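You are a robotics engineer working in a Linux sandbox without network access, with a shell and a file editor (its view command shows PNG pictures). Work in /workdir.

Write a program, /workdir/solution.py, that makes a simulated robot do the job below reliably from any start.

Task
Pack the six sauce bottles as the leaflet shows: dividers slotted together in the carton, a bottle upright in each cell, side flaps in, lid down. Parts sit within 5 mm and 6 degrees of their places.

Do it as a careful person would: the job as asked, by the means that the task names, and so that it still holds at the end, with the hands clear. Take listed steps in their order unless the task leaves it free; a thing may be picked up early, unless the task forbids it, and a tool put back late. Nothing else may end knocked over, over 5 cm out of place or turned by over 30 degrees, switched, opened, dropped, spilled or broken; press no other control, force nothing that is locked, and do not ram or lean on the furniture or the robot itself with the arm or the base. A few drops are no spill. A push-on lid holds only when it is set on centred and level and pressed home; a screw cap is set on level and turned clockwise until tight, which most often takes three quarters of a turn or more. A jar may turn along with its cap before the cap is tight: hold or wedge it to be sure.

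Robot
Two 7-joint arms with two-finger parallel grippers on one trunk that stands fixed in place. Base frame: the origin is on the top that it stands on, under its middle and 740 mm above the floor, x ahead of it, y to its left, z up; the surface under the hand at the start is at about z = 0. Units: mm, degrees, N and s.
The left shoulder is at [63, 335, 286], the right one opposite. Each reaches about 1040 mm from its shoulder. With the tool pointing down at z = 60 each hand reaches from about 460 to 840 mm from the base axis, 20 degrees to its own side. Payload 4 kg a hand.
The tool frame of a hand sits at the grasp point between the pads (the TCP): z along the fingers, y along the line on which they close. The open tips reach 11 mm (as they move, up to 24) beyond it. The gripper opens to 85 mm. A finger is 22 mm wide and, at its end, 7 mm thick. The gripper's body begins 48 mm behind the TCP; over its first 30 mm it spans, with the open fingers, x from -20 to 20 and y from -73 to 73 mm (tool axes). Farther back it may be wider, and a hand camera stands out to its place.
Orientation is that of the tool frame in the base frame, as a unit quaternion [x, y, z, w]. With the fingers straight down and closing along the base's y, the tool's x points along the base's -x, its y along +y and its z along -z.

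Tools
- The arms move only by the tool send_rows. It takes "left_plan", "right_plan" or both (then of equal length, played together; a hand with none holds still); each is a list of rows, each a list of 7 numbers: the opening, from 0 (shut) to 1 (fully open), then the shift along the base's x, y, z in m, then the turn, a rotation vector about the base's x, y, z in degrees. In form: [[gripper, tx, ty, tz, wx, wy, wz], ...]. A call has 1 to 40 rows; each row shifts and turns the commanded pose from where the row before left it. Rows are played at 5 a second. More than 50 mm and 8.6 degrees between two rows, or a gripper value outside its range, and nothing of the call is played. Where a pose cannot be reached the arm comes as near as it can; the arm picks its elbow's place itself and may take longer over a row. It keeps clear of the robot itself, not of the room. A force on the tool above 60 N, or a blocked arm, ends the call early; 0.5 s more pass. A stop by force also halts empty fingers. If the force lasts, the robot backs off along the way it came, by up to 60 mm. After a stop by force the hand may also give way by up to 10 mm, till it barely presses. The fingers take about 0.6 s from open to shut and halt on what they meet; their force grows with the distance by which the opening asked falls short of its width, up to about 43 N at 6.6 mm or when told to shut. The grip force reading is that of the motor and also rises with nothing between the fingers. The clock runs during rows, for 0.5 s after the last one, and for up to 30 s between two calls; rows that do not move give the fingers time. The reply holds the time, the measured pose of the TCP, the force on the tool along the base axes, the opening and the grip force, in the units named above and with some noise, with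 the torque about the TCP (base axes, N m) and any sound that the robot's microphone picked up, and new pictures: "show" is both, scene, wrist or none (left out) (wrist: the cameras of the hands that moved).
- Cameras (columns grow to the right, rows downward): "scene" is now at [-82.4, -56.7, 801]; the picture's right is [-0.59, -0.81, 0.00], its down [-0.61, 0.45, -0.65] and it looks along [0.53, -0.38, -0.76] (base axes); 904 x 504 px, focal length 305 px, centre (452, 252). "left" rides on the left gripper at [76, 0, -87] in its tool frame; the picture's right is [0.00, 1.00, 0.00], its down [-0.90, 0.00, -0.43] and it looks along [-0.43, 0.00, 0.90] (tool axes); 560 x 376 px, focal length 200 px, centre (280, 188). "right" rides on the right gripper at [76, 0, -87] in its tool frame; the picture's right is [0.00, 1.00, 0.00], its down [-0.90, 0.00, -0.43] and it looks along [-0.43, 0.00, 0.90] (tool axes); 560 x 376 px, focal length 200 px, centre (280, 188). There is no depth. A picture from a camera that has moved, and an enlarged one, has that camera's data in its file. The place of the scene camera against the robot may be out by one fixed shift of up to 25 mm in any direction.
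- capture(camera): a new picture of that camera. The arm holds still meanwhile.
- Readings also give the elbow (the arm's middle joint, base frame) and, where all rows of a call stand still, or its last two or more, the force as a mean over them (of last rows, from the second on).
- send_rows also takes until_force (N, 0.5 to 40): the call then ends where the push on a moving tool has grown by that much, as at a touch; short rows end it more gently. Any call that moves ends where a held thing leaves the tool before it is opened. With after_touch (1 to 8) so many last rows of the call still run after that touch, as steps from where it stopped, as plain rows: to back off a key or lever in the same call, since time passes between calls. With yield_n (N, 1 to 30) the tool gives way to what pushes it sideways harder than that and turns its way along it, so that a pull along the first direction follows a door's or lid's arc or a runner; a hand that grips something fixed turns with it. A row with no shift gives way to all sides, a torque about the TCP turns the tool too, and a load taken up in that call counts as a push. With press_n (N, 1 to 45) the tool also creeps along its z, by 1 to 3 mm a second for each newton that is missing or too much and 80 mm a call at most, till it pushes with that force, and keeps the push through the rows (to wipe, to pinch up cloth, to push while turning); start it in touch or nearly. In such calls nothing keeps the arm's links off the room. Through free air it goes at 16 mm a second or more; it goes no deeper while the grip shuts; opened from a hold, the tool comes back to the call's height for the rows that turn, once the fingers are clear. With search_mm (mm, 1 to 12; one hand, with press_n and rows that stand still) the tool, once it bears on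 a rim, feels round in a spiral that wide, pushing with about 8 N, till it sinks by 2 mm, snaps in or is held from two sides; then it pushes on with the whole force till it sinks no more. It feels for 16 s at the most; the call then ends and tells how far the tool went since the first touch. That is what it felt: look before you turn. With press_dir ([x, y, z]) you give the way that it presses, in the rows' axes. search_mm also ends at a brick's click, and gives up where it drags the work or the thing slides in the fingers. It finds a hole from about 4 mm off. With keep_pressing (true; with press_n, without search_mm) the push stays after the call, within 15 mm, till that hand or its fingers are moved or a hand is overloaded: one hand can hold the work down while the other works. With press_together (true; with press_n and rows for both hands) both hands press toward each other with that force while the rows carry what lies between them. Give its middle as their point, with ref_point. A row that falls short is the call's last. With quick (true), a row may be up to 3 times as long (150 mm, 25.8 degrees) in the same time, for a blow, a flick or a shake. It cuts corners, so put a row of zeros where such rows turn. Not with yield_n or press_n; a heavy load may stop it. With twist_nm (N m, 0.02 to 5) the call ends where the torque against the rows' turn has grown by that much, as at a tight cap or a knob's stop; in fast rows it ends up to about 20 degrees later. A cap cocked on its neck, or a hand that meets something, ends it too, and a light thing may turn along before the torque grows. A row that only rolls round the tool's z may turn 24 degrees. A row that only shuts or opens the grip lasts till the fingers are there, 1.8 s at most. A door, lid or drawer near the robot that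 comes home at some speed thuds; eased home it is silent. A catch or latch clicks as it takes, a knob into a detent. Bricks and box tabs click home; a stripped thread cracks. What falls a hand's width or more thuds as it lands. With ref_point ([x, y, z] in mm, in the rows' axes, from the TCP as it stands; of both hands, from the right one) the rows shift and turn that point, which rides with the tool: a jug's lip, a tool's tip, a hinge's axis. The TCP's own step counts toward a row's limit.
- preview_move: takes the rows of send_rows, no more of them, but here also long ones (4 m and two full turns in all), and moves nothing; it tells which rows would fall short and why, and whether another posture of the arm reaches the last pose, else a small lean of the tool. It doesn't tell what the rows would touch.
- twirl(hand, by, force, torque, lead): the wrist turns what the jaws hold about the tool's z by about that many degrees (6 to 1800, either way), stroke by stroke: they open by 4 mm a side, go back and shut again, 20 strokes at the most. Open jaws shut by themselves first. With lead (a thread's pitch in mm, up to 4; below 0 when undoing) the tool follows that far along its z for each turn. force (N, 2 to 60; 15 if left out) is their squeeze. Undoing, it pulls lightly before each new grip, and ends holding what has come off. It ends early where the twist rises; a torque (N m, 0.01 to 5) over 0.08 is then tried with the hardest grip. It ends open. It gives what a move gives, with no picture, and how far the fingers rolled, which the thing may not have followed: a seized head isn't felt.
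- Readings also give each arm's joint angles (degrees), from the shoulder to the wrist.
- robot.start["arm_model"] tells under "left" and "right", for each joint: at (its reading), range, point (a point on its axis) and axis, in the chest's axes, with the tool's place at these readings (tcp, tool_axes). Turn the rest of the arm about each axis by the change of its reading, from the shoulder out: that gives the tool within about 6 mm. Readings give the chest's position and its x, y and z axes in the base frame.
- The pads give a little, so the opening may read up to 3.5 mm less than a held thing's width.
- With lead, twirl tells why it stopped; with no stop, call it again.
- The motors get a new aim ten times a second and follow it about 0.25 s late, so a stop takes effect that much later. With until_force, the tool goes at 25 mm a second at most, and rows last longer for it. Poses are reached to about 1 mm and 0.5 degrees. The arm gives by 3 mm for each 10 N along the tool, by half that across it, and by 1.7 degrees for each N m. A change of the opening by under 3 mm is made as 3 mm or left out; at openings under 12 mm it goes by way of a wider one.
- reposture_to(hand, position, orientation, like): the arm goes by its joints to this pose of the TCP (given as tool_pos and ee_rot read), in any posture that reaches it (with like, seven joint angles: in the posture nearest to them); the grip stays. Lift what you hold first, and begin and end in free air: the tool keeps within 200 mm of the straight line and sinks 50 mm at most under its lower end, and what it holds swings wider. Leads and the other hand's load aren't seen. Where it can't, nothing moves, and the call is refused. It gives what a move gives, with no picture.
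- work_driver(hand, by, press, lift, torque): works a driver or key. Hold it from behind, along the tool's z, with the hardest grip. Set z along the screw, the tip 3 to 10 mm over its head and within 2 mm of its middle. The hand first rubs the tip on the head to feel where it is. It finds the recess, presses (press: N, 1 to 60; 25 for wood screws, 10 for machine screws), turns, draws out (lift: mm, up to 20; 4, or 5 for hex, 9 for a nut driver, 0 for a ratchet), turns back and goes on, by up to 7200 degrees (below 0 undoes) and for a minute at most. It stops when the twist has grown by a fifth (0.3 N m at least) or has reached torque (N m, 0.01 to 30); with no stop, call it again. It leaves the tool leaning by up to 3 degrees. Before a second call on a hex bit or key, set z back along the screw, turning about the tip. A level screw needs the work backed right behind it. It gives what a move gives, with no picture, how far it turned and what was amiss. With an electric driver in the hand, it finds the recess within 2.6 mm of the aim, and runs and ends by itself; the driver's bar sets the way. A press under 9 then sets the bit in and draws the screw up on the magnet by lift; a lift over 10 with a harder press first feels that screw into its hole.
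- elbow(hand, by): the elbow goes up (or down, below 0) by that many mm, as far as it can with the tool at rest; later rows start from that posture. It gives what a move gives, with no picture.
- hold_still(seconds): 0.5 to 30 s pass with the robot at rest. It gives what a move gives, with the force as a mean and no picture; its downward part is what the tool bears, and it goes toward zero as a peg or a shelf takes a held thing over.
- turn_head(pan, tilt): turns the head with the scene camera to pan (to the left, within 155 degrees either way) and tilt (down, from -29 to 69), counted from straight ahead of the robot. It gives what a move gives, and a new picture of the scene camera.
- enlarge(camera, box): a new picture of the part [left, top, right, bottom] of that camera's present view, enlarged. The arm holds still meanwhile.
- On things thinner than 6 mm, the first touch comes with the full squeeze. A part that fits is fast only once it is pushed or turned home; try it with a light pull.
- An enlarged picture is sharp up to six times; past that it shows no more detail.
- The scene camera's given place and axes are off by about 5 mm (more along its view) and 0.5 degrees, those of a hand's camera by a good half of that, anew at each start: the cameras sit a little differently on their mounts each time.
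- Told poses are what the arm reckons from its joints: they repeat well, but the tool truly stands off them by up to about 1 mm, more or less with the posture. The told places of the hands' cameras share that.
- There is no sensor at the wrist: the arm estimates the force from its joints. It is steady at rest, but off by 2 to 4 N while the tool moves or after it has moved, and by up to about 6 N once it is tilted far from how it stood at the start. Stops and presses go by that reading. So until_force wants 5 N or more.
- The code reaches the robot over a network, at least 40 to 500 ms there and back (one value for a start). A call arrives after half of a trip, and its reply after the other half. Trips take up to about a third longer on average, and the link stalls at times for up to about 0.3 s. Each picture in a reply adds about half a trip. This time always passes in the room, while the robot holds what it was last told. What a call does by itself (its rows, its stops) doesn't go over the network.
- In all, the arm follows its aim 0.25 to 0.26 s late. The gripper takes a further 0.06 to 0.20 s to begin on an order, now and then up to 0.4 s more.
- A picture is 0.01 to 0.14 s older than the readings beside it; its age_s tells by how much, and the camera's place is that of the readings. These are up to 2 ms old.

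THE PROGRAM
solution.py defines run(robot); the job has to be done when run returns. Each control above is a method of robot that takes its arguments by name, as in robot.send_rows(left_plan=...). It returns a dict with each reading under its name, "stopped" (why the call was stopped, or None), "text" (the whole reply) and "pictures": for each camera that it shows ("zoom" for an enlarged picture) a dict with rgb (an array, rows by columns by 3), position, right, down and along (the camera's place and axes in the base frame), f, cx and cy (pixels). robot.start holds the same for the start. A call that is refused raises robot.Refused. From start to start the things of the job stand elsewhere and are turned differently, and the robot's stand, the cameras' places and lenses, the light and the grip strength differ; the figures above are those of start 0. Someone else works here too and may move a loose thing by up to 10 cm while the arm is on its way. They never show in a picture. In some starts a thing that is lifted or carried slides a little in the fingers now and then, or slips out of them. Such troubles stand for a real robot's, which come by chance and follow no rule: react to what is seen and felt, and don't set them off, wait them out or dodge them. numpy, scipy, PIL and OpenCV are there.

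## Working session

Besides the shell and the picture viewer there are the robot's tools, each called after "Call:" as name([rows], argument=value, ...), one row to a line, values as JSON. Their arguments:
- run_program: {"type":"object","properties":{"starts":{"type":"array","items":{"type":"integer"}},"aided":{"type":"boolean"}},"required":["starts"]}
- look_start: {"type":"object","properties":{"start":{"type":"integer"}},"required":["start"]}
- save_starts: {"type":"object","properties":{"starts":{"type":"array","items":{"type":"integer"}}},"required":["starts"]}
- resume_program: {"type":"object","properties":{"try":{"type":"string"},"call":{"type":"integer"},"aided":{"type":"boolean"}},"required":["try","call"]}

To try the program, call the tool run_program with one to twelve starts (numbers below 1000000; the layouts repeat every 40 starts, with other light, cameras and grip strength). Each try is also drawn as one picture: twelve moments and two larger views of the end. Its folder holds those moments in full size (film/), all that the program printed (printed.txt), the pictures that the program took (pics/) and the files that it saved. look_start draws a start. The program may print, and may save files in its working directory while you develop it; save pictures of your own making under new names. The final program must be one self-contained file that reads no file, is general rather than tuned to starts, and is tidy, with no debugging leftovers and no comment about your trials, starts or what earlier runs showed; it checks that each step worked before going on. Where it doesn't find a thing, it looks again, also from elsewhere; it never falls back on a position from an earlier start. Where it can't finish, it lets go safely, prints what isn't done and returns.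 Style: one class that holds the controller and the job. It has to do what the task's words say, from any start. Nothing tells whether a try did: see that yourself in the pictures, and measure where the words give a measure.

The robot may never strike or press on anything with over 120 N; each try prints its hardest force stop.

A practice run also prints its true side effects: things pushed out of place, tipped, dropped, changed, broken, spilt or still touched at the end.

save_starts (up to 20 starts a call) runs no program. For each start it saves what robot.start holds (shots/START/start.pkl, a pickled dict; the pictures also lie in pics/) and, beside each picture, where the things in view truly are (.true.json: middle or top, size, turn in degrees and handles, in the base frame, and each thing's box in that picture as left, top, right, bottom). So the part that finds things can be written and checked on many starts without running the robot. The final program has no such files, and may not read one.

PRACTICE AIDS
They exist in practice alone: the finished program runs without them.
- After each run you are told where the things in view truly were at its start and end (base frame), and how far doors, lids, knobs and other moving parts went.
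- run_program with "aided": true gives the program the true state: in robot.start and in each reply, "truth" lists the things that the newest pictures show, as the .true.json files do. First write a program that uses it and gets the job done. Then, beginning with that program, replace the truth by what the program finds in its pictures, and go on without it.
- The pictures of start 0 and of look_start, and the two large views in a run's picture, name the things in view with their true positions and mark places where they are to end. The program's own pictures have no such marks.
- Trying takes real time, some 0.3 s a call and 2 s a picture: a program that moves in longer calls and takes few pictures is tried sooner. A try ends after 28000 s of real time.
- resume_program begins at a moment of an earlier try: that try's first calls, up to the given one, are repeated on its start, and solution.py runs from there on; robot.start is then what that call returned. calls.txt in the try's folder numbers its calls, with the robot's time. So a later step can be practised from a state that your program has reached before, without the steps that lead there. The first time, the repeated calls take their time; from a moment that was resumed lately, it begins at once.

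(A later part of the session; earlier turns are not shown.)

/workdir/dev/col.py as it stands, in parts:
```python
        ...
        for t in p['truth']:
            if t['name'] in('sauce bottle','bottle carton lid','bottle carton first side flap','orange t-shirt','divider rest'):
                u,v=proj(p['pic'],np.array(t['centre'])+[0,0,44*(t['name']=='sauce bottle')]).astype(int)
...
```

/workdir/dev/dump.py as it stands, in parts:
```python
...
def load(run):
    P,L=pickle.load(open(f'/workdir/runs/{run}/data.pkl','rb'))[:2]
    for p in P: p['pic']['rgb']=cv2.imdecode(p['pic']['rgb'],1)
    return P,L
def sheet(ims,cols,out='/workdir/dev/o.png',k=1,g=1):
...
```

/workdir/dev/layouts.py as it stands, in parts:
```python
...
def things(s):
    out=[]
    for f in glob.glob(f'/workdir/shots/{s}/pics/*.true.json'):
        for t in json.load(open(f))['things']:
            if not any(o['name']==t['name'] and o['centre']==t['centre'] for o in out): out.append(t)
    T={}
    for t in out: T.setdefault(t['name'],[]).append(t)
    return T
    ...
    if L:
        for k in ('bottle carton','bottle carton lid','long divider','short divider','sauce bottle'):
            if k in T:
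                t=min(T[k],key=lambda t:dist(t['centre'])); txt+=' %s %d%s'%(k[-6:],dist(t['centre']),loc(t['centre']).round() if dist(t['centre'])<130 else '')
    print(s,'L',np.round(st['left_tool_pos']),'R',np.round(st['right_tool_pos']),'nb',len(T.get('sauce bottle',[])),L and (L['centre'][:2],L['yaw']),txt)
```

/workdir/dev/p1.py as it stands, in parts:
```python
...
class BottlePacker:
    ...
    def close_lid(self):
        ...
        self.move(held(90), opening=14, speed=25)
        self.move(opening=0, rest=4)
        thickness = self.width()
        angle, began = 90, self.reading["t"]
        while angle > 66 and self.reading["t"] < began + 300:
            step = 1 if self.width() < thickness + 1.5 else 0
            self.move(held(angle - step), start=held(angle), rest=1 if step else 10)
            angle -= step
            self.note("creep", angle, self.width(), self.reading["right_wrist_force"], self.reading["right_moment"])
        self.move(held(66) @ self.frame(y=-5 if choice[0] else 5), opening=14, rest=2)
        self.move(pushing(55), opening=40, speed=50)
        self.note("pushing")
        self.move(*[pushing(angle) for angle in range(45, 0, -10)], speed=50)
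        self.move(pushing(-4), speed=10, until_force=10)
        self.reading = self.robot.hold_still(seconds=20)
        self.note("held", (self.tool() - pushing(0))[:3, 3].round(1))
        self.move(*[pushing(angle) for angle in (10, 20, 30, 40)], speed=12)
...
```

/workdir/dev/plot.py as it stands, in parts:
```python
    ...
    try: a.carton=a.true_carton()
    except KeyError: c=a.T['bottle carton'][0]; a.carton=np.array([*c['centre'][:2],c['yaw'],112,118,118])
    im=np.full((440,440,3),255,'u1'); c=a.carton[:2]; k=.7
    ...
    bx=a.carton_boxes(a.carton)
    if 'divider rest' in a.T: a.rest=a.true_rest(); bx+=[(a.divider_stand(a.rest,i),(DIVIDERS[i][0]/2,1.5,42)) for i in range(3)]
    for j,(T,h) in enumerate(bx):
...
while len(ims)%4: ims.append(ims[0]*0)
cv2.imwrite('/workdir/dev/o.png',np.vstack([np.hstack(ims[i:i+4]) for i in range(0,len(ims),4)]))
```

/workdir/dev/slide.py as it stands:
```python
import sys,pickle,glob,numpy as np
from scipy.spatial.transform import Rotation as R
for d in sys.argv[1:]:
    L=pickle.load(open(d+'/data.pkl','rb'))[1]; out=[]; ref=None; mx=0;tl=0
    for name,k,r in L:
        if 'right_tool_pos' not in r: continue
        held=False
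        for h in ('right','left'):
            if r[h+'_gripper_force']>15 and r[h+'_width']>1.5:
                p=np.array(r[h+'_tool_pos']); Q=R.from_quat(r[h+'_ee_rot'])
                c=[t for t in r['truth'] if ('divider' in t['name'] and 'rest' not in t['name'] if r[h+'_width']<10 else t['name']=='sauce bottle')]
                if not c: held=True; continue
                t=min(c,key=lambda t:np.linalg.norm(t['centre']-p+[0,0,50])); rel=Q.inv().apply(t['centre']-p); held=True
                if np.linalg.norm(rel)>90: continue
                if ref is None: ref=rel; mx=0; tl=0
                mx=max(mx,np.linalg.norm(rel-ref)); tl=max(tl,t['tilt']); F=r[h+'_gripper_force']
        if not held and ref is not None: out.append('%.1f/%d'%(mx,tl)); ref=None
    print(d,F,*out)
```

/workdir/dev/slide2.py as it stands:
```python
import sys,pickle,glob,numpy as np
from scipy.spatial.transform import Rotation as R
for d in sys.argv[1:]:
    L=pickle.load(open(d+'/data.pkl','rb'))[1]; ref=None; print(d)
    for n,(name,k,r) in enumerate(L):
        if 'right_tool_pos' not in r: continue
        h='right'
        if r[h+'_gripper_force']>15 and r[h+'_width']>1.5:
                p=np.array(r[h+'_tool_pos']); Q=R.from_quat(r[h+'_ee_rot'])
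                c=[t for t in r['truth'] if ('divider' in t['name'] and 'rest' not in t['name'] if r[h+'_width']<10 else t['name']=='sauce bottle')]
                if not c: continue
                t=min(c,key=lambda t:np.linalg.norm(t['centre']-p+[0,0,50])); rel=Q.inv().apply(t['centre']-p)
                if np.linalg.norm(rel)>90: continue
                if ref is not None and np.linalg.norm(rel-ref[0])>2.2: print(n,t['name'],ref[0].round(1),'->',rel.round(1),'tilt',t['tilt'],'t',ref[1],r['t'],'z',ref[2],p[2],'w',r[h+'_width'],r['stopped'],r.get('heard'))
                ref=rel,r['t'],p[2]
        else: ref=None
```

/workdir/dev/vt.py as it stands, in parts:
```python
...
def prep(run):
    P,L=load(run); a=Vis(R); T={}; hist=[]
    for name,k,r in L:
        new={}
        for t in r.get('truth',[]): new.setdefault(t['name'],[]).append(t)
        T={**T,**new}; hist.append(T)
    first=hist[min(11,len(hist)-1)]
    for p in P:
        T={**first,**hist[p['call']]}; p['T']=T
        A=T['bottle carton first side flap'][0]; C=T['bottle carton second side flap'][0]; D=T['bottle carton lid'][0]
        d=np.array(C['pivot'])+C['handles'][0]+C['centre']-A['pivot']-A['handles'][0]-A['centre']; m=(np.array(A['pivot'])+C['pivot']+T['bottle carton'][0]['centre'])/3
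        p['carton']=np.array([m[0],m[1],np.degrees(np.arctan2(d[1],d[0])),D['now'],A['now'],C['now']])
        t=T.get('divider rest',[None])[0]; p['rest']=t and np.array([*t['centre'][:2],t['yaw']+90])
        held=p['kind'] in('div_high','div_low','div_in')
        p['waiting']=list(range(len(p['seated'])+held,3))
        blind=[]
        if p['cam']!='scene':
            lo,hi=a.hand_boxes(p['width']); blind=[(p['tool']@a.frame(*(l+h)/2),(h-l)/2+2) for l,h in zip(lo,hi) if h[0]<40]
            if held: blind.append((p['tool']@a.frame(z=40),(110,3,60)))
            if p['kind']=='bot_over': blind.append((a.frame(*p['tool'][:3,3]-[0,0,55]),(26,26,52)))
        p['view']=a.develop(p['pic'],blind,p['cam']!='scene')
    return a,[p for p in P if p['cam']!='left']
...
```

```bash
cd /workdir && OMP_NUM_THREADS=1 python3 dev/slide2.py runs/02[01]_* 2>&1 | cut -c1-220 | head -50; OMP_NUM_THREADS=1 python3 dev/slide.py runs/02[01]_* 2>&1 | cut -c1-200; cat runs/020_start26/log.txt | cut -c1-200
```

```text
runs/020_start10
runs/020_start26
45 short divider [-16.8   0.   44.1] -> [-14.6  -0.4  47.6] tilt 3 t 113.8 117.5 z 126.4 340.1 w 2.8 None None
96 sauce bottle [15.2 -0.  54.8] -> [16.6  0.2 57.9] tilt 0 t 193.8 198.4 z 143.7 359.1 w 26.0 None None
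98 sauce bottle [16.6  0.2 57.9] -> [10.3  0.1 59.5] tilt 9 t 198.4 199.7 z 359.1 246.4 w 26.0 None None
runs/020_start31
runs/021_start0
runs/021_start1
runs/021_start16
runs/021_start19
runs/021_start2
runs/021_start3
runs/021_start5
runs/021_start6
28 long divider [ 0.4 -0.6 42.1] -> [ 0.2 -0.6 46.7] tilt 0 t 56.7 58.4 z 339.1 246.7 w 2.6 None None
128 sauce bottle [-0.4 -0.5 57.9] -> [-0.7 -0.2 61.4] tilt 1 t 233.4 236.6 z 144.9 357.4 w 26.1 None None
131 sauce bottle [-0.3 -0.  61.5] -> [-1.1  0.3 58.5] tilt 0 t 238.0 244.4 z 247.5 113.5 w 26.1 stopped in row 28 (right hand): the force on the tool changed by as much as was asked; the commanded pose now lies on the ro
runs/021_start66
31 long divider [-9.7 -1.  40.8] -> [-10.6  -1.3  43.3] tilt 0 t 67.8 70.1 z 207.9 178.6 w 2.8 None None
runs/021_start7
runs/021_start8
45 short divider [-20.6  -0.4  42. ] -> [-19.7  -0.7  46.2] tilt 5 t 98.2 102.5 z 127.0 339.3 w 2.8 None None
52 short divider [-19.5   0.2  46.1] -> [-21.5  -0.4  45.4] tilt 1 t 109.6 113.6 z 179.0 128.4 w 2.8 stopped in row 13 (right hand): the force on the tool changed by as much as was asked; the commanded pose now lies on t
runs/021_start9
26 long divider [ 0.2  1.  42.6] -> [ 0.3  0.3 49.3] tilt 0 t 55.6 61.2 z 127.6 339.3 w 2.9 None None
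143 sauce bottle [20.  -0.1 52.2] -> [22.5 -0.4 57. ] tilt 0 t 280.4 284.0 z 143.5 356.9 w 26.0 None None
runs/020_start10 29.9 1.3/0 1.4/0 1.1/0 1.2/1 0.7/0 1.0/1 0.7/0 1.2/1 0.9/0
runs/020_start26 40.9 1.1/0 4.2/5 1.4/0 1.2/1 7.2/9 0.7/0 0.7/1 0.8/1 0.9/0
runs/020_start31 35.5 0.8/1 0.7/0 1.1/0 0.6/0 1.0/0 0.9/1 1.2/0 0.6/1 1.2/1
runs/021_start0 42.6 0.7/0 0.7/0 1.5/0 1.1/1 0.9/1 1.2/0 0.7/1 0.9/0 0.8/0
runs/021_start1 42.6
runs/021_start16 27.2 1.1/1
runs/021_start19 22.3 1.0/0 1.6/0 1.3/0 1.5/1 1.8/0 1.1/1 1.5/1
runs/021_start2 34.2 1.0/0 1.3/0 0.7/1 0.8/0 1.0/0 0.6/1 0.7/1 0.8/1 0.8/1
runs/021_start3 43.3 1.6/0 1.1/0 0.9/0 0.7/1 1.1/0 1.1/1 0.8/0 0.6/1 0.8/1
runs/021_start5 20.8 0.9/0 1.6/0
runs/021_start6 29.0 5.0/0 1.5/0 1.0/1 1.7/1 0.9/0 0.8/1 4.2/1 1.8/1
runs/021_start66 35.2 3.6/0
runs/021_start7 38.5 0.9/0 0.9/0 0.9/0 0.8/1 0.8/0 1.0/0 0.8/1 0.8/1 0.6/1
runs/021_start8 16.2 1.0/0
runs/021_start9 30.8 7.6/0 1.2/0 0.6/0 0.9/1 0.8/1 0.6/0 0.8/1 6.0/0 0.7/1cat: runs/020_start26/log.txt: No such file or directory
```

```bash
cd /workdir && cat dev/plot.py; python3 - <<'E'
import sys; sys.path[:0]=['dev']
import numpy as np, cv2
from layouts import *
im=np.full((1000,1400,3),255,'u1')
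def P(p): return (int(300-p[1]),int(800-p[0]))
for s in range(40):
    T=things(s)
    for k,c in (('bottle carton',(0,90,160)),('divider rest',(0,160,0)),('sauce bottle',(0,0,255)),('leaflet',(200,0,0)),('orange t-shirt',(0,160,255))):
        for t in T.get(k,[]):
            cv2.circle(im,P(t['centre']),4 if k=='sauce bottle' else 7,c,-1)
            if k in('bottle carton','divider rest'): cv2.putText(im,str(s),P(np.array(t['centre'])+[5,-8,0]),0,.4,c)
    if 'bottle carton lid' in T: cv2.line(im,P(T['bottle carton'][0]['centre']),P(T['bottle carton lid'][0]['pivot']),(0,90,160))
for y in (-330,330): cv2.circle(im,P([60,y]),46,(0,0,0),2)
for x in range(-100,800,100): cv2.putText(im,str(x),P([x,290]),0,.4,(0,0,0))
for y in range(-1000,300,100): cv2.putText(im,str(y),P([-150,y]),0,.4,(0,0,0))
cv2.imwrite('dev/o.png',im)
names=set()
for s in range(40): names|=set(things(s))
print(names)
E
```

```text
import sys,pickle,time,numpy as np,cv2
sys.path[:0]=['/workdir','/workdir/dev']
from solution import *
from layouts import things
class R: Refused=Exception
ims=[]
for n in map(int,sys.argv[1:]):
    r=R(); r.start=pickle.load(open(f'/workdir/shots/{n}/start.pkl','rb')); a=Aided(r); a.T=things(n)
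    try: a.carton=a.true_carton()
    except KeyError: c=a.T['bottle carton'][0]; a.carton=np.array([*c['centre'][:2],c['yaw'],112,118,118])
    im=np.full((440,440,3),255,'u1'); c=a.carton[:2]; k=.7
    P=lambda p:tuple(np.round([220-(p[1]-c[1])*k,220-(p[0]-c[0])*k]).astype(int).tolist())
    bx=a.carton_boxes(a.carton)
    if 'divider rest' in a.T: a.rest=a.true_rest(); bx+=[(a.divider_stand(a.rest,i),(DIVIDERS[i][0]/2,1.5,42)) for i in range(3)]
    for j,(T,h) in enumerate(bx):
        pts=np.array([P(T@[*(np.array(s)*h),1]) for s in itertools.product((-1,1),repeat=3)])
        cv2.polylines(im,[cv2.convexHull(pts)],True,(0,0,0) if j<4 else (255,0,0) if j==4 else (0,150,0) if j<7 else (0,0,255))
    for t in a.T['sauce bottle']: cv2.circle(im,P(t['centre']),int(23.5*k),(0,0,200))
    for s in a.shoulder.values(): cv2.circle(im,P(s),int(46*k),(100,100,100),-1)
    cv2.rectangle(im,P((80,25)),P((-80,-25)),(100,100,100),-1)
    cv2.putText(im,str(n),(5,20),0,.7,(0,0,0)); cv2.rectangle(im,(0,0),(439,439),(0,0,0)); ims.append(im)
while len(ims)%4: ims.append(ims[0]*0)
cv2.imwrite('/workdir/dev/o.png',np.vstack([np.hstack(ims[i:i+4]) for i in range(0,len(ims),4)]))
{'orange t-shirt', 'divider rest', 'sauce bottle', 'bottle carton lid', 'bottle carton second side flap', 'leaflet', 'bottle carton first side flap', 'bottle carton', 'short divider', 'long divider'}
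```

View /workdir/dev/o.png

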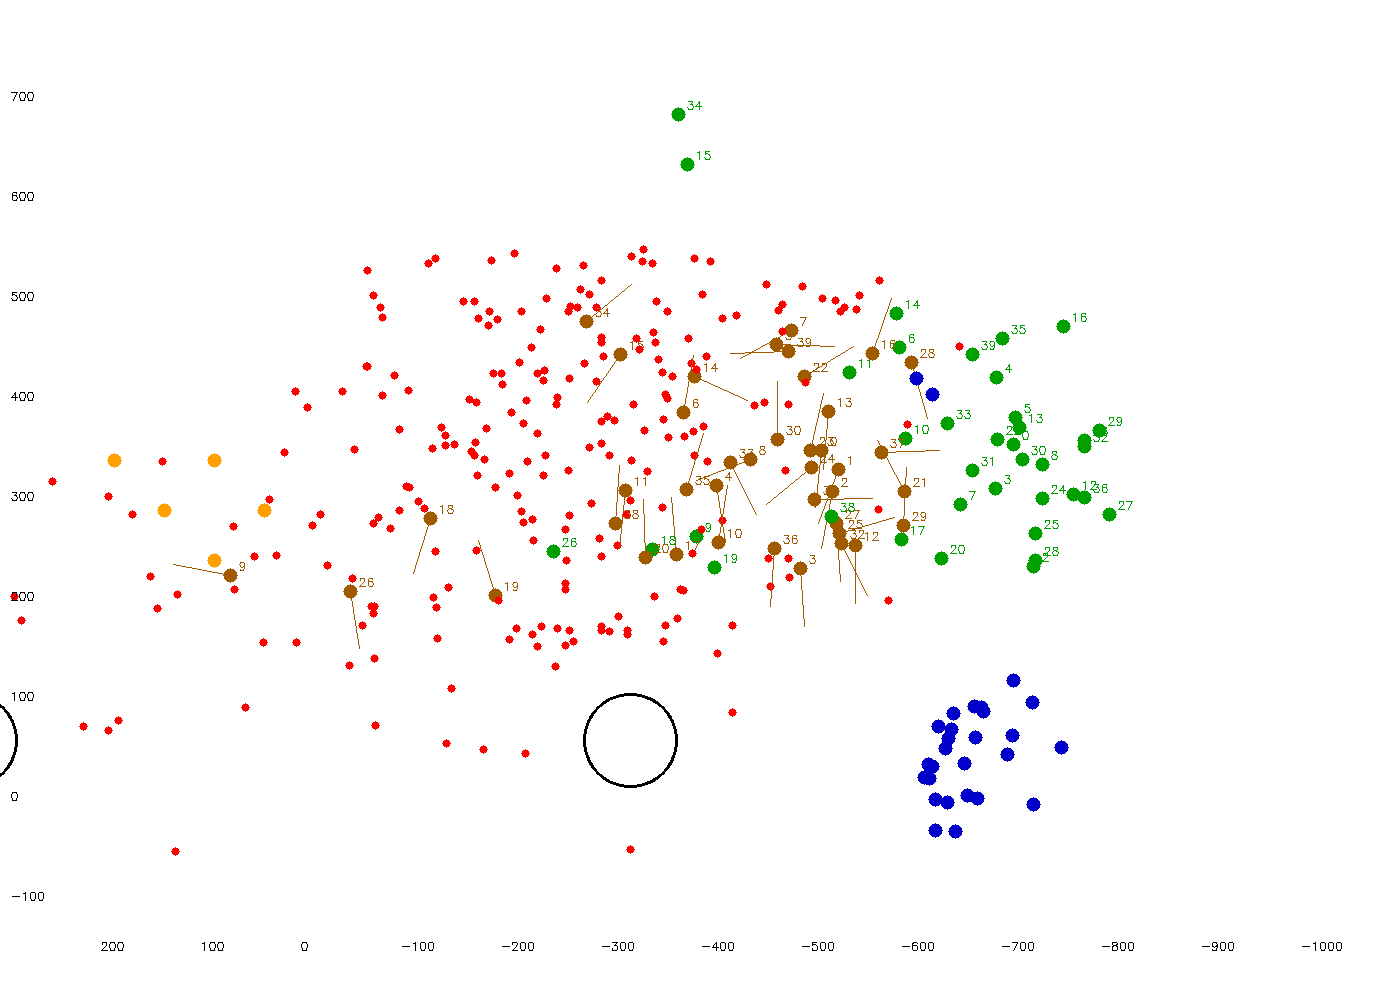

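```bash
cd /workdir && OMP_NUM_THREADS=1 python3 - <<'E'
import sys; sys.path[:0]=['dev']
from dump import *
from layouts import things
ims=[]
for run in ('020_start26','021_start0','021_start9'):
    P,L=load(run)
    for p in P:
        if p['kind']=='bot_over':
            im=p['pic']['rgb'][100:288,140:420]; im=cv2.resize(im,None,fx=2,fy=2,interpolation=cv2.INTER_CUBIC); cv2.putText(im,'%s tilt %.0f'%(run,np.degrees(np.arcsin(p['tool'][2,0]))),(5,15),0,.5,(255,255,0)); ims.append(im)
sheet(ims[:12],3,k=0.8,g=0.7)
P,L=load('020_start26')
for n,(name,k,r) in enumerate(L):
    if n>97: print(n,name,r.get('right_tool_pos'),r.get('right_wrist_force'),[(t['centre'],t['tilt']) for t in r['truth'] if t['name'] in('sauce bottle','bottle carton') and t['centre'][2]>56],(r.get('stopped') or '')[:50])
for s in range(40):
    b=[t['centre'][:2] for t in things(s)['sauce bottle'] if t['centre'][1]>100 or t['centre'][0]<100]
    if b: print(s,b)
E
```

```text
98 send_rows [278.2, -98.9, 246.4] [0.0, -0.2, -2.1] [([244.0, -50.0, 57.0], 0), ([285.0, -107.0, 187.0], 9)] 
99 send_rows [278.8, -99.3, 231.9] [0.9, -0.3, -0.7] [([244.0, -50.0, 57.0], 0), ([285.0, -108.0, 172.0], 9)] stopped in row 5 (right hand): the force on the to
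100 send_rows [278.8, -99.2, 231.9] [1.1, 0.0, -0.2] [([244.0, -50.0, 57.0], 0), ([288.0, -112.0, 170.0], 3)] 
101 send_rows [279.1, -98.9, 274.0] [-0.4, -0.5, -1.1] [([244.0, -50.0, 57.0], 0), ([288.0, -112.0, 170.0], 3)] 
102 capture None None [([244.0, -50.0, 57.0], 0), ([288.0, -112.0, 170.0], 3)] 
103 send_rows [223.9, 150.3, 273.0] [0.5, -2.0, -0.7] [([244.0, -50.0, 57.0], 0), ([288.0, -112.0, 170.0], 3)] 
104 capture None None [([244.0, -50.0, 57.0], 0), ([288.0, -112.0, 170.0], 3)] 
105 send_rows [223.7, 150.1, 160.1] [0.5, -1.3, -0.4] [([244.0, -50.0, 57.0], 0), ([288.0, -112.0, 170.0], 3)] 
106 capture None None [([244.0, -50.0, 57.0], 0), ([288.0, -112.0, 170.0], 3)] 
107 send_rows [223.8, 149.9, 137.9] [0.6, -0.3, 0.6] [([244.0, -50.0, 57.0], 0), ([288.0, -112.0, 170.0], 3)] 
108 send_rows [224.0, 150.0, 109.9] [-0.3, -1.3, 0.7] [([244.0, -50.0, 57.0], 0), ([288.0, -112.0, 170.0], 3)] 
109 send_rows [224.0, 149.9, 109.9] [0.1, -1.4, 0.8] [([244.0, -50.0, 57.0], 0), ([288.0, -112.0, 170.0], 3)] 
110 send_rows [223.8, 150.0, 144.9] [-0.1, -1.3, -3.7] [([244.0, -50.0, 57.0], 0), ([224.0, 150.0, 87.0], 0), ([288.0, -112.0, 170.0], 3)] 
111 send_rows [264.6, 7.8, 358.5] [0.5, -0.1, -2.7] [([244.0, -50.0, 57.0], 0), ([264.0, 8.0, 300.0], 0), ([288.0, -112.0, 170.0], 3)] 
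112 capture None None [([244.0, -50.0, 57.0], 0), ([264.0, 8.0, 300.0], 0), ([288.0, -112.0, 170.0], 3)] 
113 send_rows [264.6, 7.1, 248.0] [0.0, -0.6, -1.6] [([244.0, -50.0, 57.0], 0), ([265.0, 7.0, 190.0], 0), ([288.0, -112.0, 170.0], 3)] 
114 send_rows [264.7, 7.5, 112.9] [0.1, -1.1, -2.0] [([244.0, -50.0, 57.0], 0), ([288.0, -112.0, 170.0], 3)] stopped in row 28 (right hand): the force on the t
115 send_rows [264.6, 7.4, 112.9] [-0.5, -1.9, -0.3] [([246.0, -48.0, 57.0], 0), ([289.0, -111.0, 170.0], 3)] 
116 send_rows [265.0, 7.4, 274.6] [1.2, -0.8, -1.3] [([246.0, -48.0, 57.0], 0), ([289.0, -111.0, 170.0], 3)] 
117 capture None None [([246.0, -48.0, 57.0], 0), ([289.0, -111.0, 170.0], 3)] 
118 send_rows [50.0, -79.0, 272.9] [0.6, 1.2, -0.3] [([246.0, -48.0, 57.0], 0), ([289.0, -111.0, 170.0], 3)] 
119 capture None None [([246.0, -48.0, 57.0], 0), ([289.0, -111.0, 170.0], 3)] 
120 send_rows [49.9, -78.3, 160.5] [-0.9, -1.3, 0.4] [([246.0, -48.0, 57.0], 0), ([289.0, -111.0, 170.0], 3)] 
121 capture None None [([246.0, -48.0, 57.0], 0), ([289.0, -111.0, 170.0], 3)] 
122 send_rows [74.0, -75.2, 138.0] [-0.6, -0.8, 1.2] [([246.0, -48.0, 57.0], 0), ([289.0, -111.0, 170.0], 3)] 
123 send_rows [75.3, -74.6, 109.9] [0.1, -1.1, 0.9] [([246.0, -48.0, 57.0], 0), ([289.0, -111.0, 170.0], 3)] 
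124 send_rows [75.1, -74.6, 110.0] [0.3, -1.9, 1.3] [([246.0, -48.0, 57.0], 0), ([289.0, -111.0, 170.0], 3)] 
125 send_rows [50.6, -78.1, 144.9] [2.1, -1.0, -2.6] [([246.0, -48.0, 57.0], 0), ([50.0, -78.0, 87.0], 0), ([289.0, -111.0, 170.0], 3)] 
126 send_rows [275.5, -48.9, 357.3] [-0.5, -0.7, -2.6] [([246.0, -48.0, 57.0], 0), ([276.0, -48.0, 299.0], 1), ([289.0, -111.0, 170.0], 3)] 
127 capture None None [([246.0, -48.0, 57.0], 0), ([276.0, -48.0, 299.0], 1), ([289.0, -111.0, 170.0], 3)] 
128 send_rows [274.8, -48.9, 248.7] [0.7, -0.3, -1.9] [([246.0, -48.0, 57.0], 0), ([275.0, -49.0, 191.0], 0), ([289.0, -111.0, 170.0], 3)] 
129 send_rows [275.5, -48.5, 224.1] [0.0, -0.6, -3.6] [([246.0, -48.0, 57.0], 0), ([276.0, -48.0, 166.0], 0), ([265.0, -95.0, 170.0], 15)] stopped in row 7 (right hand): the force on the to
130 send_rows [275.1, -48.5, 224.6] [0.2, -0.7, -1.1] [([245.0, -51.0, 57.0], 0), ([213.0, -71.0, 125.0], 40)] 
131 send_rows [274.8, -48.8, 273.5] [0.1, -1.4, -1.2] [([245.0, -51.0, 57.0], 0), ([213.0, -71.0, 125.0], 40)] 
132 capture None None [([245.0, -51.0, 57.0], 0), ([213.0, -71.0, 125.0], 40)] 
133 send_rows [59.6, 86.9, 274.5] [2.2, -0.2, -0.2] [([245.0, -51.0, 57.0], 0), ([213.0, -71.0, 125.0], 40)] 
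134 capture None None [([245.0, -51.0, 57.0], 0), ([213.0, -71.0, 125.0], 40)] 
135 send_rows [60.5, 86.8, 159.8] [0.1, -1.2, 0.8] [([245.0, -51.0, 57.0], 0), ([213.0, -71.0, 125.0], 40)] 
136 capture None None [([245.0, -51.0, 57.0], 0), ([213.0, -71.0, 125.0], 40)] 
137 send_rows [92.6, 57.4, 137.7] [0.4, 1.1, -0.1] [([245.0, -51.0, 57.0], 0), ([213.0, -71.0, 125.0], 40)] 
138 send_rows [93.5, 57.3, 109.4] [0.8, -0.6, 1.5] [([245.0, -51.0, 57.0], 0), ([213.0, -71.0, 125.0], 40)] 
139 send_rows [93.5, 57.2, 109.5] [0.6, -0.6, 1.5] [([245.0, -51.0, 57.0], 0), ([213.0, -71.0, 125.0], 40)] 
140 send_rows [59.5, 86.6, 144.7] [1.1, -0.9, -2.9] [([245.0, -51.0, 57.0], 0), ([59.0, 85.0, 87.0], 0), ([213.0, -71.0, 125.0], 40)] 
141 send_rows [226.3, -112.7, 357.7] [0.4, -0.3, -2.2] [([245.0, -51.0, 57.0], 0), ([225.0, -114.0, 300.0], 0), ([213.0, -71.0, 125.0], 40)] 
142 capture None None [([245.0, -51.0, 57.0], 0), ([225.0, -114.0, 300.0], 0), ([213.0, -71.0, 125.0], 40)] 
143 send_rows [225.9, -112.9, 248.2] [1.0, 0.2, -1.7] [([245.0, -51.0, 57.0], 0), ([224.0, -114.0, 191.0], 0), ([213.0, -70.0, 124.0], 41)] 
144 send_rows [226.5, -113.3, 231.6] [-0.1, -0.9, -2.9] [([245.0, -50.0, 57.0], 0), ([216.0, -38.0, 58.0], 12), ([224.0, -115.0, 174.0], 1), ([213.0, -61.0, 121.0], 44)] stopped in row 5 (right hand): the force on the to
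145 send_rows [226.1, -112.7, 231.8] [-0.2, -0.3, -0.7] [([245.0, -51.0, 57.0], 0), ([216.0, -39.0, 58.0], 12), ([223.0, -119.0, 163.0], 10), ([213.0, -61.0, 121.0], 44)] 
146 send_rows [226.2, -113.1, 273.7] [0.1, -1.3, -2.1] [([245.0, -51.0, 57.0], 0), ([216.0, -38.0, 58.0], 13), ([219.0, -102.0, 149.0], 41), ([213.0, -60.0, 121.0], 44)] 
147 capture None None [([245.0, -51.0, 57.0], 0), ([216.0, -38.0, 58.0], 13), ([219.0, -102.0, 149.0], 41), ([213.0, -60.0, 121.0], 44)] 
148 send_rows [309.5, 188.9, 273.5] [0.0, -1.5, 0.2] [([245.0, -51.0, 57.0], 0), ([216.0, -38.0, 58.0], 13), ([219.0, -102.0, 149.0], 41), ([213.0, -60.0, 121.0], 44)] 
149 capture None None [([245.0, -51.0, 57.0], 0), ([216.0, -38.0, 58.0], 13), ([219.0, -102.0, 149.0], 41), ([213.0, -60.0, 121.0], 44)] 
150 send_rows [309.6, 188.7, 158.6] [-0.6, -1.1, -1.3] [([245.0, -51.0, 57.0], 0), ([216.0, -38.0, 58.0], 13), ([219.0, -102.0, 149.0], 41), ([213.0, -60.0, 121.0], 44)] 
151 capture None None [([245.0, -51.0, 57.0], 0), ([216.0, -38.0, 58.0], 13), ([219.0, -102.0, 149.0], 41), ([213.0, -60.0, 121.0], 44)] 
152 send_rows [309.6, 188.6, 135.9] [0.5, -0.8, 1.1] [([245.0, -51.0, 57.0], 0), ([216.0, -38.0, 58.0], 13), ([219.0, -102.0, 149.0], 41), ([213.0, -60.0, 121.0], 44)] 
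153 send_rows [310.3, 188.8, 108.9] [0.0, -2.6, 0.3] [([245.0, -51.0, 57.0], 0), ([216.0, -38.0, 58.0], 13), ([219.0, -102.0, 149.0], 41), ([213.0, -60.0, 121.0], 44)] 
154 send_rows [309.6, 189.1, 108.9] [-0.2, -1.6, -0.4] [([245.0, -51.0, 57.0], 0), ([216.0, -38.0, 58.0], 13), ([219.0, -102.0, 149.0], 41), ([213.0, -60.0, 121.0], 44)] 
155 send_rows [309.9, 188.7, 144.1] [-0.8, -1.6, -3.4] [([245.0, -51.0, 57.0], 0), ([216.0, -38.0, 58.0], 13), ([219.0, -102.0, 149.0], 41), ([304.0, 192.0, 87.0], 0), ([213.0, -60.0, 121.0], 44)] 
156 send_rows [215.2, -3.2, 357.7] [0.0, -1.0, -3.2] [([245.0, -51.0, 57.0], 0), ([216.0, -38.0, 58.0], 13), ([219.0, -102.0, 149.0], 41), ([210.0, 1.0, 301.0], 0), ([213.0, -60.0, 121.0], 44)] 
157 capture None None [([245.0, -51.0, 57.0], 0), ([216.0, -38.0, 58.0], 13), ([219.0, -102.0, 149.0], 41), ([210.0, 1.0, 301.0], 0), ([213.0, -60.0, 121.0], 44)] 
158 send_rows [213.7, -2.2, 246.1] [1.9, 0.2, -1.9] [([245.0, -51.0, 57.0], 0), ([216.0, -39.0, 58.0], 13), ([219.0, -102.0, 149.0], 41), ([209.0, 2.0, 189.0], 0), ([213.0, -61.0, 121.0], 44)] 
159 send_rows [214.2, -2.8, 215.8] [1.3, -0.7, -0.7] [([245.0, -51.0, 57.0], 0), ([216.0, -39.0, 58.0], 13), ([219.0, -102.0, 149.0], 41), ([209.0, 1.0, 159.0], 0), ([213.0, -61.0, 121.0], 44)] stopped in row 8 (right hand): the force on the to
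160 send_rows [214.3, -2.9, 215.7] [1.0, -0.9, 0.0] [([245.0, -51.0, 57.0], 0), ([216.0, -39.0, 58.0], 13), ([219.0, -102.0, 149.0], 41), ([197.0, 21.0, 139.0], 45), ([213.0, -61.0, 121.0], 44)] 
161 send_rows [214.3, -2.9, 274.0] [-0.2, -1.6, -0.7] [([245.0, -51.0, 57.0], 0), ([216.0, -39.0, 58.0], 13), ([219.0, -102.0, 149.0], 41), ([197.0, 21.0, 139.0], 45), ([213.0, -61.0, 121.0], 44)] 
162 capture None None [([245.0, -51.0, 57.0], 0), ([216.0, -39.0, 58.0], 13), ([219.0, -102.0, 149.0], 41), ([197.0, 21.0, 139.0], 45), ([213.0, -61.0, 121.0], 44)] 
163 send_rows [272.3, -184.3, 273.7] [0.6, -1.7, -0.8] [([245.0, -51.0, 57.0], 0), ([216.0, -39.0, 58.0], 13), ([219.0, -102.0, 149.0], 41), ([197.0, 21.0, 139.0], 45), ([213.0, -61.0, 121.0], 44)] 
164 capture None None [([245.0, -51.0, 57.0], 0), ([216.0, -39.0, 58.0], 13), ([219.0, -102.0, 149.0], 41), ([197.0, 21.0, 139.0], 45), ([213.0, -61.0, 121.0], 44)] 
165 send_rows [271.6, -183.8, 198.7] [-0.6, -0.8, 1.1] [([245.0, -51.0, 57.0], 0), ([216.0, -39.0, 58.0], 13), ([219.0, -102.0, 149.0], 41), ([197.0, 21.0, 139.0], 45), ([213.0, -61.0, 121.0], 44)] 
166 send_rows [264.3, -119.4, 156.6] [2.2, -7.0, 3.9] [([242.0, -29.0, 57.0], 0), ([213.0, -17.0, 59.0], 19), ([211.0, -68.0, 157.0], 34), ([190.0, 43.0, 139.0], 47), ([210.0, -36.0, 116.0], 35)] 
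167 send_rows [263.1, -110.5, 137.8] [1.9, -5.4, 3.5] [([239.0, -14.0, 57.0], 0), ([210.0, -3.0, 59.0], 19), ([213.0, -54.0, 146.0], 41), ([186.0, 56.0, 138.0], 48), ([209.0, -29.0, 100.0], 42)] 
168 hold_still [262.6, -110.0, 137.4] [0.2, -2.2, 0.8] [([239.0, -13.0, 57.0], 0), ([210.0, -2.0, 59.0], 18), ([211.0, -53.0, 147.0], 41), ([185.0, 57.0, 138.0], 49), ([208.0, -29.0, 100.0], 42)] 
169 send_rows [262.7, -110.1, 157.1] [-0.4, -1.3, -1.5] [([239.0, -13.0, 57.0], 0), ([210.0, -2.0, 59.0], 18), ([211.0, -54.0, 146.0], 41), ([185.0, 57.0, 138.0], 49), ([208.0, -30.0, 99.0], 41)] 
170 send_rows [262.4, -110.0, 274.3] [0.0, -0.3, -1.2] [([239.0, -13.0, 57.0], 0), ([212.0, -4.0, 58.0], 17), ([212.0, -51.0, 124.0], 66), ([186.0, 54.0, 136.0], 49)] 
171 capture None None [([239.0, -13.0, 57.0], 0), ([212.0, -4.0, 58.0], 17), ([212.0, -51.0, 124.0], 66), ([186.0, 54.0, 136.0], 49)] 
172 send_rows [225.2, 124.4, 273.6] [0.1, -1.1, -0.3] [([239.0, -13.0, 57.0], 0), ([212.0, -4.0, 58.0], 17), ([212.0, -51.0, 124.0], 66), ([186.0, 54.0, 136.0], 49)] 
173 capture None None [([239.0, -13.0, 57.0], 0), ([212.0, -4.0, 58.0], 17), ([212.0, -51.0, 124.0], 66), ([186.0, 54.0, 136.0], 49)] 
174 send_rows [225.6, 124.6, 199.5] [0.7, -1.6, 0.9] [([239.0, -13.0, 57.0], 0), ([212.0, -4.0, 58.0], 17), ([212.0, -51.0, 124.0], 66), ([186.0, 54.0, 136.0], 49)] 
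175 send_rows [236.3, 60.8, 158.5] [-0.1, 6.2, 5.1] [([240.0, -30.0, 57.0], 0), ([214.0, -22.0, 58.0], 16), ([213.0, -68.0, 125.0], 64), ([182.0, 8.0, 151.0], 36)] 
176 send_rows [238.0, 54.8, 139.2] [-0.7, 6.0, 8.4] [([242.0, -44.0, 57.0], 0), ([216.0, -35.0, 58.0], 16), ([214.0, -81.0, 125.0], 64), ([185.0, -1.0, 150.0], 38)] 
177 hold_still [238.1, 51.6, 135.9] [-0.3, 2.6, 2.5] [([242.0, -48.0, 57.0], 0), ([216.0, -39.0, 58.0], 15), ([214.0, -85.0, 124.0], 64), ([186.0, 3.0, 145.0], 43)] 
178 send_rows [238.3, 51.2, 154.6] [0.4, -1.1, -1.2] [([242.0, -49.0, 57.0], 0), ([216.0, -39.0, 58.0], 15), ([214.0, -86.0, 124.0], 64), ([187.0, 5.0, 144.0], 45)] 
179 send_rows [238.1, 50.8, 274.3] [-0.1, -1.2, -1.2] [([242.0, -49.0, 57.0], 0), ([216.0, -39.0, 58.0], 15), ([214.0, -86.0, 124.0], 64), ([189.0, 12.0, 140.0], 47)] 
180 capture None None [([242.0, -49.0, 57.0], 0), ([216.0, -39.0, 58.0], 15), ([214.0, -86.0, 124.0], 64), ([189.0, 12.0, 140.0], 47)] 
181 send_rows [126.1, -65.8, 270.5] [0.4, -0.9, 0.4] [([242.0, -49.0, 57.0], 0), ([216.0, -39.0, 58.0], 15), ([214.0, -86.0, 124.0], 64), ([189.0, 12.0, 140.0], 47)] 
182 capture None None [([242.0, -49.0, 57.0], 0), ([216.0, -39.0, 58.0], 15), ([214.0, -86.0, 124.0], 64), ([189.0, 12.0, 140.0], 47)] 
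183 send_rows [126.1, -64.2, 200.4] [0.9, -0.5, 0.7] [([242.0, -49.0, 57.0], 0), ([216.0, -39.0, 58.0], 15), ([214.0, -86.0, 124.0], 64), ([189.0, 12.0, 140.0], 47)] 
184 send_rows [166.8, -60.2, 214.3] [-0.9, -1.3, -0.9] [([242.0, -49.0, 57.0], 0), ([216.0, -39.0, 58.0], 15), ([213.0, -86.0, 124.0], 64), ([196.0, 18.0, 139.0], 45)] stopped in row 10 (right hand): the held thing lef
185 send_rows [168.5, -59.2, 215.3] [3.6, -0.3, 1.8] [([227.0, -50.0, 57.0], 0), ([201.0, -40.0, 58.0], 15), ([198.0, -87.0, 124.0], 64), ([185.0, 20.0, 138.0], 46)] 
186 send_rows [170.1, -59.0, 215.1] [3.0, -1.4, 2.6] [([227.0, -50.0, 57.0], 0), ([201.0, -40.0, 58.0], 15), ([198.0, -87.0, 124.0], 64), ([186.0, 20.0, 138.0], 46)] 
187 send_rows [171.6, -58.8, 215.3] [2.6, -0.9, 3.4] [([227.0, -50.0, 57.0], 0), ([201.0, -40.0, 58.0], 15), ([198.0, -87.0, 124.0], 64), ([186.0, 20.0, 137.0], 46)] 
188 send_rows [173.5, -58.7, 215.1] [1.0, -0.9, 2.1] [([227.0, -50.0, 57.0], 0), ([201.0, -40.0, 58.0], 15), ([198.0, -87.0, 124.0], 64), ([186.0, 20.0, 137.0], 47)] 
189 send_rows [175.1, -58.4, 215.0] [0.6, -0.8, 3.0] [([227.0, -50.0, 57.0], 0), ([201.0, -40.0, 58.0], 15), ([199.0, -87.0, 124.0], 64), ([187.0, 21.0, 137.0], 47)] 
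190 send_rows [177.0, -58.3, 214.8] [0.5, -0.4, 2.3] [([227.0, -50.0, 57.0], 0), ([201.0, -40.0, 58.0], 15), ([199.0, -87.0, 124.0], 64), ([187.0, 21.0, 137.0], 47)] 
191 send_rows [178.6, -58.1, 215.0] [0.2, 1.1, 2.5] [([227.0, -50.0, 57.0], 0), ([201.0, -40.0, 58.0], 15), ([199.0, -87.0, 124.0], 64), ([187.0, 21.0, 137.0], 47)] 
192 send_rows [180.5, -57.9, 214.4] [0.6, -2.3, 2.1] [([227.0, -50.0, 57.0], 0), ([200.0, -40.0, 58.0], 15), ([199.0, -87.0, 124.0], 64), ([187.0, 22.0, 136.0], 47)] 
193 send_rows [182.2, -57.6, 214.4] [1.4, -0.7, 3.3] [([227.0, -50.0, 57.0], 0), ([200.0, -40.0, 58.0], 15), ([199.0, -87.0, 124.0], 64), ([188.0, 22.0, 136.0], 48)] 
194 send_rows [183.8, -57.6, 214.1] [0.2, -0.2, 2.1] [([226.0, -50.0, 57.0], 0), ([200.0, -40.0, 58.0], 15), ([199.0, -87.0, 124.0], 64), ([188.0, 22.0, 136.0], 48)] 
195 send_rows [185.3, -57.7, 213.9] [-0.1, 1.1, 1.7] [([226.0, -50.0, 57.0], 0), ([200.0, -40.0, 58.0], 15), ([199.0, -87.0, 124.0], 64), ([189.0, 22.0, 136.0], 47)] 
196 send_rows [187.2, -57.3, 213.6] [-0.1, -1.0, 3.5] [([226.0, -50.0, 57.0], 0), ([200.0, -41.0, 58.0], 15), ([200.0, -87.0, 125.0], 64), ([189.0, 22.0, 136.0], 47)] 
197 send_rows [189.2, -57.3, 213.0] [0.6, -0.9, 3.0] [([226.0, -50.0, 57.0], 0), ([200.0, -41.0, 58.0], 15), ([200.0, -87.0, 125.0], 64), ([189.0, 22.0, 136.0], 47)] 
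198 send_rows [190.4, -57.1, 212.9] [-0.4, 0.1, 2.1] [([226.0, -50.0, 57.0], 0), ([200.0, -41.0, 58.0], 15), ([200.0, -87.0, 125.0], 64), ([190.0, 22.0, 136.0], 47)] 
199 send_rows [192.0, -57.2, 212.4] [-0.7, 1.6, 2.7] [([226.0, -50.0, 57.0], 0), ([200.0, -41.0, 58.0], 15), ([200.0, -87.0, 125.0], 64), ([190.0, 22.0, 136.0], 47)] 
200 send_rows [193.8, -56.7, 212.1] [0.1, -1.3, 3.6] [([226.0, -50.0, 57.0], 0), ([200.0, -41.0, 58.0], 15), ([201.0, -87.0, 125.0], 64), ([191.0, 22.0, 136.0], 47)] 
201 send_rows [196.0, -56.6, 211.4] [-0.4, 0.5, 4.2] [([226.0, -50.0, 57.0], 0), ([200.0, -41.0, 58.0], 15), ([201.0, -87.0, 125.0], 64), ([191.0, 22.0, 137.0], 47)] 
202 send_rows [197.3, -56.3, 211.1] [0.0, -1.0, 2.4] [([226.0, -50.0, 57.0], 0), ([200.0, -41.0, 58.0], 15), ([202.0, -87.0, 125.0], 64), ([192.0, 22.0, 137.0], 47)] 
203 send_rows [199.1, -56.2, 210.5] [-0.3, -1.5, 2.0] [([226.0, -50.0, 57.0], 0), ([200.0, -41.0, 58.0], 15), ([202.0, -87.0, 125.0], 64), ([192.0, 22.0, 137.0], 47)] 
204 send_rows [200.6, -56.0, 210.2] [-0.9, -1.4, 1.9] [([226.0, -50.0, 57.0], 0), ([200.0, -41.0, 58.0], 15), ([202.0, -87.0, 126.0], 64), ([193.0, 22.0, 137.0], 47)] 
205 send_rows [202.2, -55.9, 209.5] [-0.4, -1.0, 2.2] [([226.0, -50.0, 57.0], 0), ([200.0, -41.0, 58.0], 15), ([203.0, -86.0, 126.0], 64), ([193.0, 22.0, 137.0], 47)] 
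206 send_rows [203.6, -55.8, 208.7] [-0.1, 1.0, 4.2] [([226.0, -51.0, 57.0], 0), ([200.0, -41.0, 58.0], 15), ([203.0, -86.0, 126.0], 63), ([194.0, 22.0, 137.0], 47)] 
207 send_rows [205.3, -55.5, 208.3] [-0.6, -0.3, 3.0] [([226.0, -51.0, 57.0], 0), ([200.0, -41.0, 58.0], 15), ([204.0, -86.0, 126.0], 63), ([194.0, 22.0, 137.0], 47)] 
208 send_rows [206.8, -55.3, 207.7] [-0.8, 0.8, 3.6] [([226.0, -51.0, 57.0], 0), ([200.0, -41.0, 58.0], 15), ([204.0, -86.0, 126.0], 63), ([195.0, 22.0, 137.0], 48)] 
209 send_rows [208.8, -55.0, 206.7] [-0.8, -1.0, 3.9] [([226.0, -51.0, 57.0], 0), ([200.0, -41.0, 58.0], 15), ([205.0, -86.0, 126.0], 63), ([196.0, 23.0, 137.0], 48)] 
210 send_rows [230.7, -52.8, 207.2] [-4.3, -1.5, 0.0] [([228.0, -51.0, 57.0], 0), ([202.0, -41.0, 58.0], 15), ([211.0, -86.0, 126.0], 65), ([204.0, 23.0, 137.0], 48)] 
211 send_rows [259.7, -48.1, 220.1] [-5.2, -0.8, -0.2] [([232.0, -50.0, 60.0], 3), ([205.0, -40.0, 62.0], 16), ([220.0, -84.0, 129.0], 67), ([216.0, 25.0, 140.0], 48), ([213.0, -90.0, 60.0], 42)] 
212 send_rows [307.8, -40.8, 162.5] [-3.5, -3.1, 35.3] [([250.0, -48.0, 72.0], 18), ([274.0, 11.0, 62.0], 23), ([217.0, -33.0, 83.0], 19), ([261.0, -77.0, 136.0], 77), ([277.0, 23.0, 135.0], 72), ([281.0, -84.0, 60.0], 48), ([231.0, -84.0, 75.0], 56)] 
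213 send_rows [309.0, -40.8, 163.7] [-2.4, -1.9, 5.9] [([251.0, -47.0, 73.0], 18), ([275.0, 12.0, 62.0], 24), ([217.0, -33.0, 83.0], 20), ([263.0, -77.0, 137.0], 78), ([278.0, 24.0, 135.0], 73), ([281.0, -84.0, 61.0], 48), ([232.0, -84.0, 76.0], 57)] stopped in row 2 (right hand): the held thing left
214 hold_still [308.7, -40.8, 163.0] [-2.4, -1.5, 4.7] [([253.0, -47.0, 72.0], 17), ([276.0, 12.0, 61.0], 21), ([219.0, -33.0, 81.0], 17), ([268.0, -76.0, 137.0], 76), ([277.0, 23.0, 135.0], 70), ([283.0, -84.0, 61.0], 47), ([233.0, -84.0, 75.0], 55)] 
215 send_rows [280.6, -45.5, 203.0] [0.3, -2.1, 5.2] [([235.0, -50.0, 57.0], 0), ([200.0, -35.0, 57.0], 9), ([233.0, -81.0, 123.0], 72), ([240.0, 18.0, 128.0], 55)] 
216 send_rows [279.2, -46.5, 271.6] [0.9, -0.6, -2.0] [([235.0, -50.0, 57.0], 0), ([200.0, -35.0, 57.0], 9), ([208.0, -83.0, 113.0], 69), ([240.0, 18.0, 128.0], 55)] 
217 capture None None [([235.0, -50.0, 57.0], 0), ([200.0, -35.0, 57.0], 9), ([208.0, -83.0, 113.0], 69), ([240.0, 18.0, 128.0], 55)] 
218 send_rows [435.7, -466.8, 500.5] [0.6, -0.7, -0.7] [([235.0, -50.0, 57.0], 0), ([200.0, -36.0, 57.0], 8), ([207.0, -84.0, 113.0], 68), ([240.0, 18.0, 128.0], 55)] 
3 [[88.0, -432.0], [-49.0, -330.0]]
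9 [[319.0, 248.0], [70.0, 192.0]]
11 [[51.0, -183.0]]
12 [[47.0, -225.0]]
15 [[206.0, 123.0]]
18 [[74.0, 217.0], [339.0, 138.0], [204.0, 286.0], [192.0, 143.0]]
19 [[80.0, 182.0], [286.0, 168.0]]
23 [[57.0, -146.0]]
26 [[224.0, 150.0], [180.0, 279.0], [93.0, 55.0], [304.0, 192.0], [75.0, -75.0], [-51.0, 125.0]]
```

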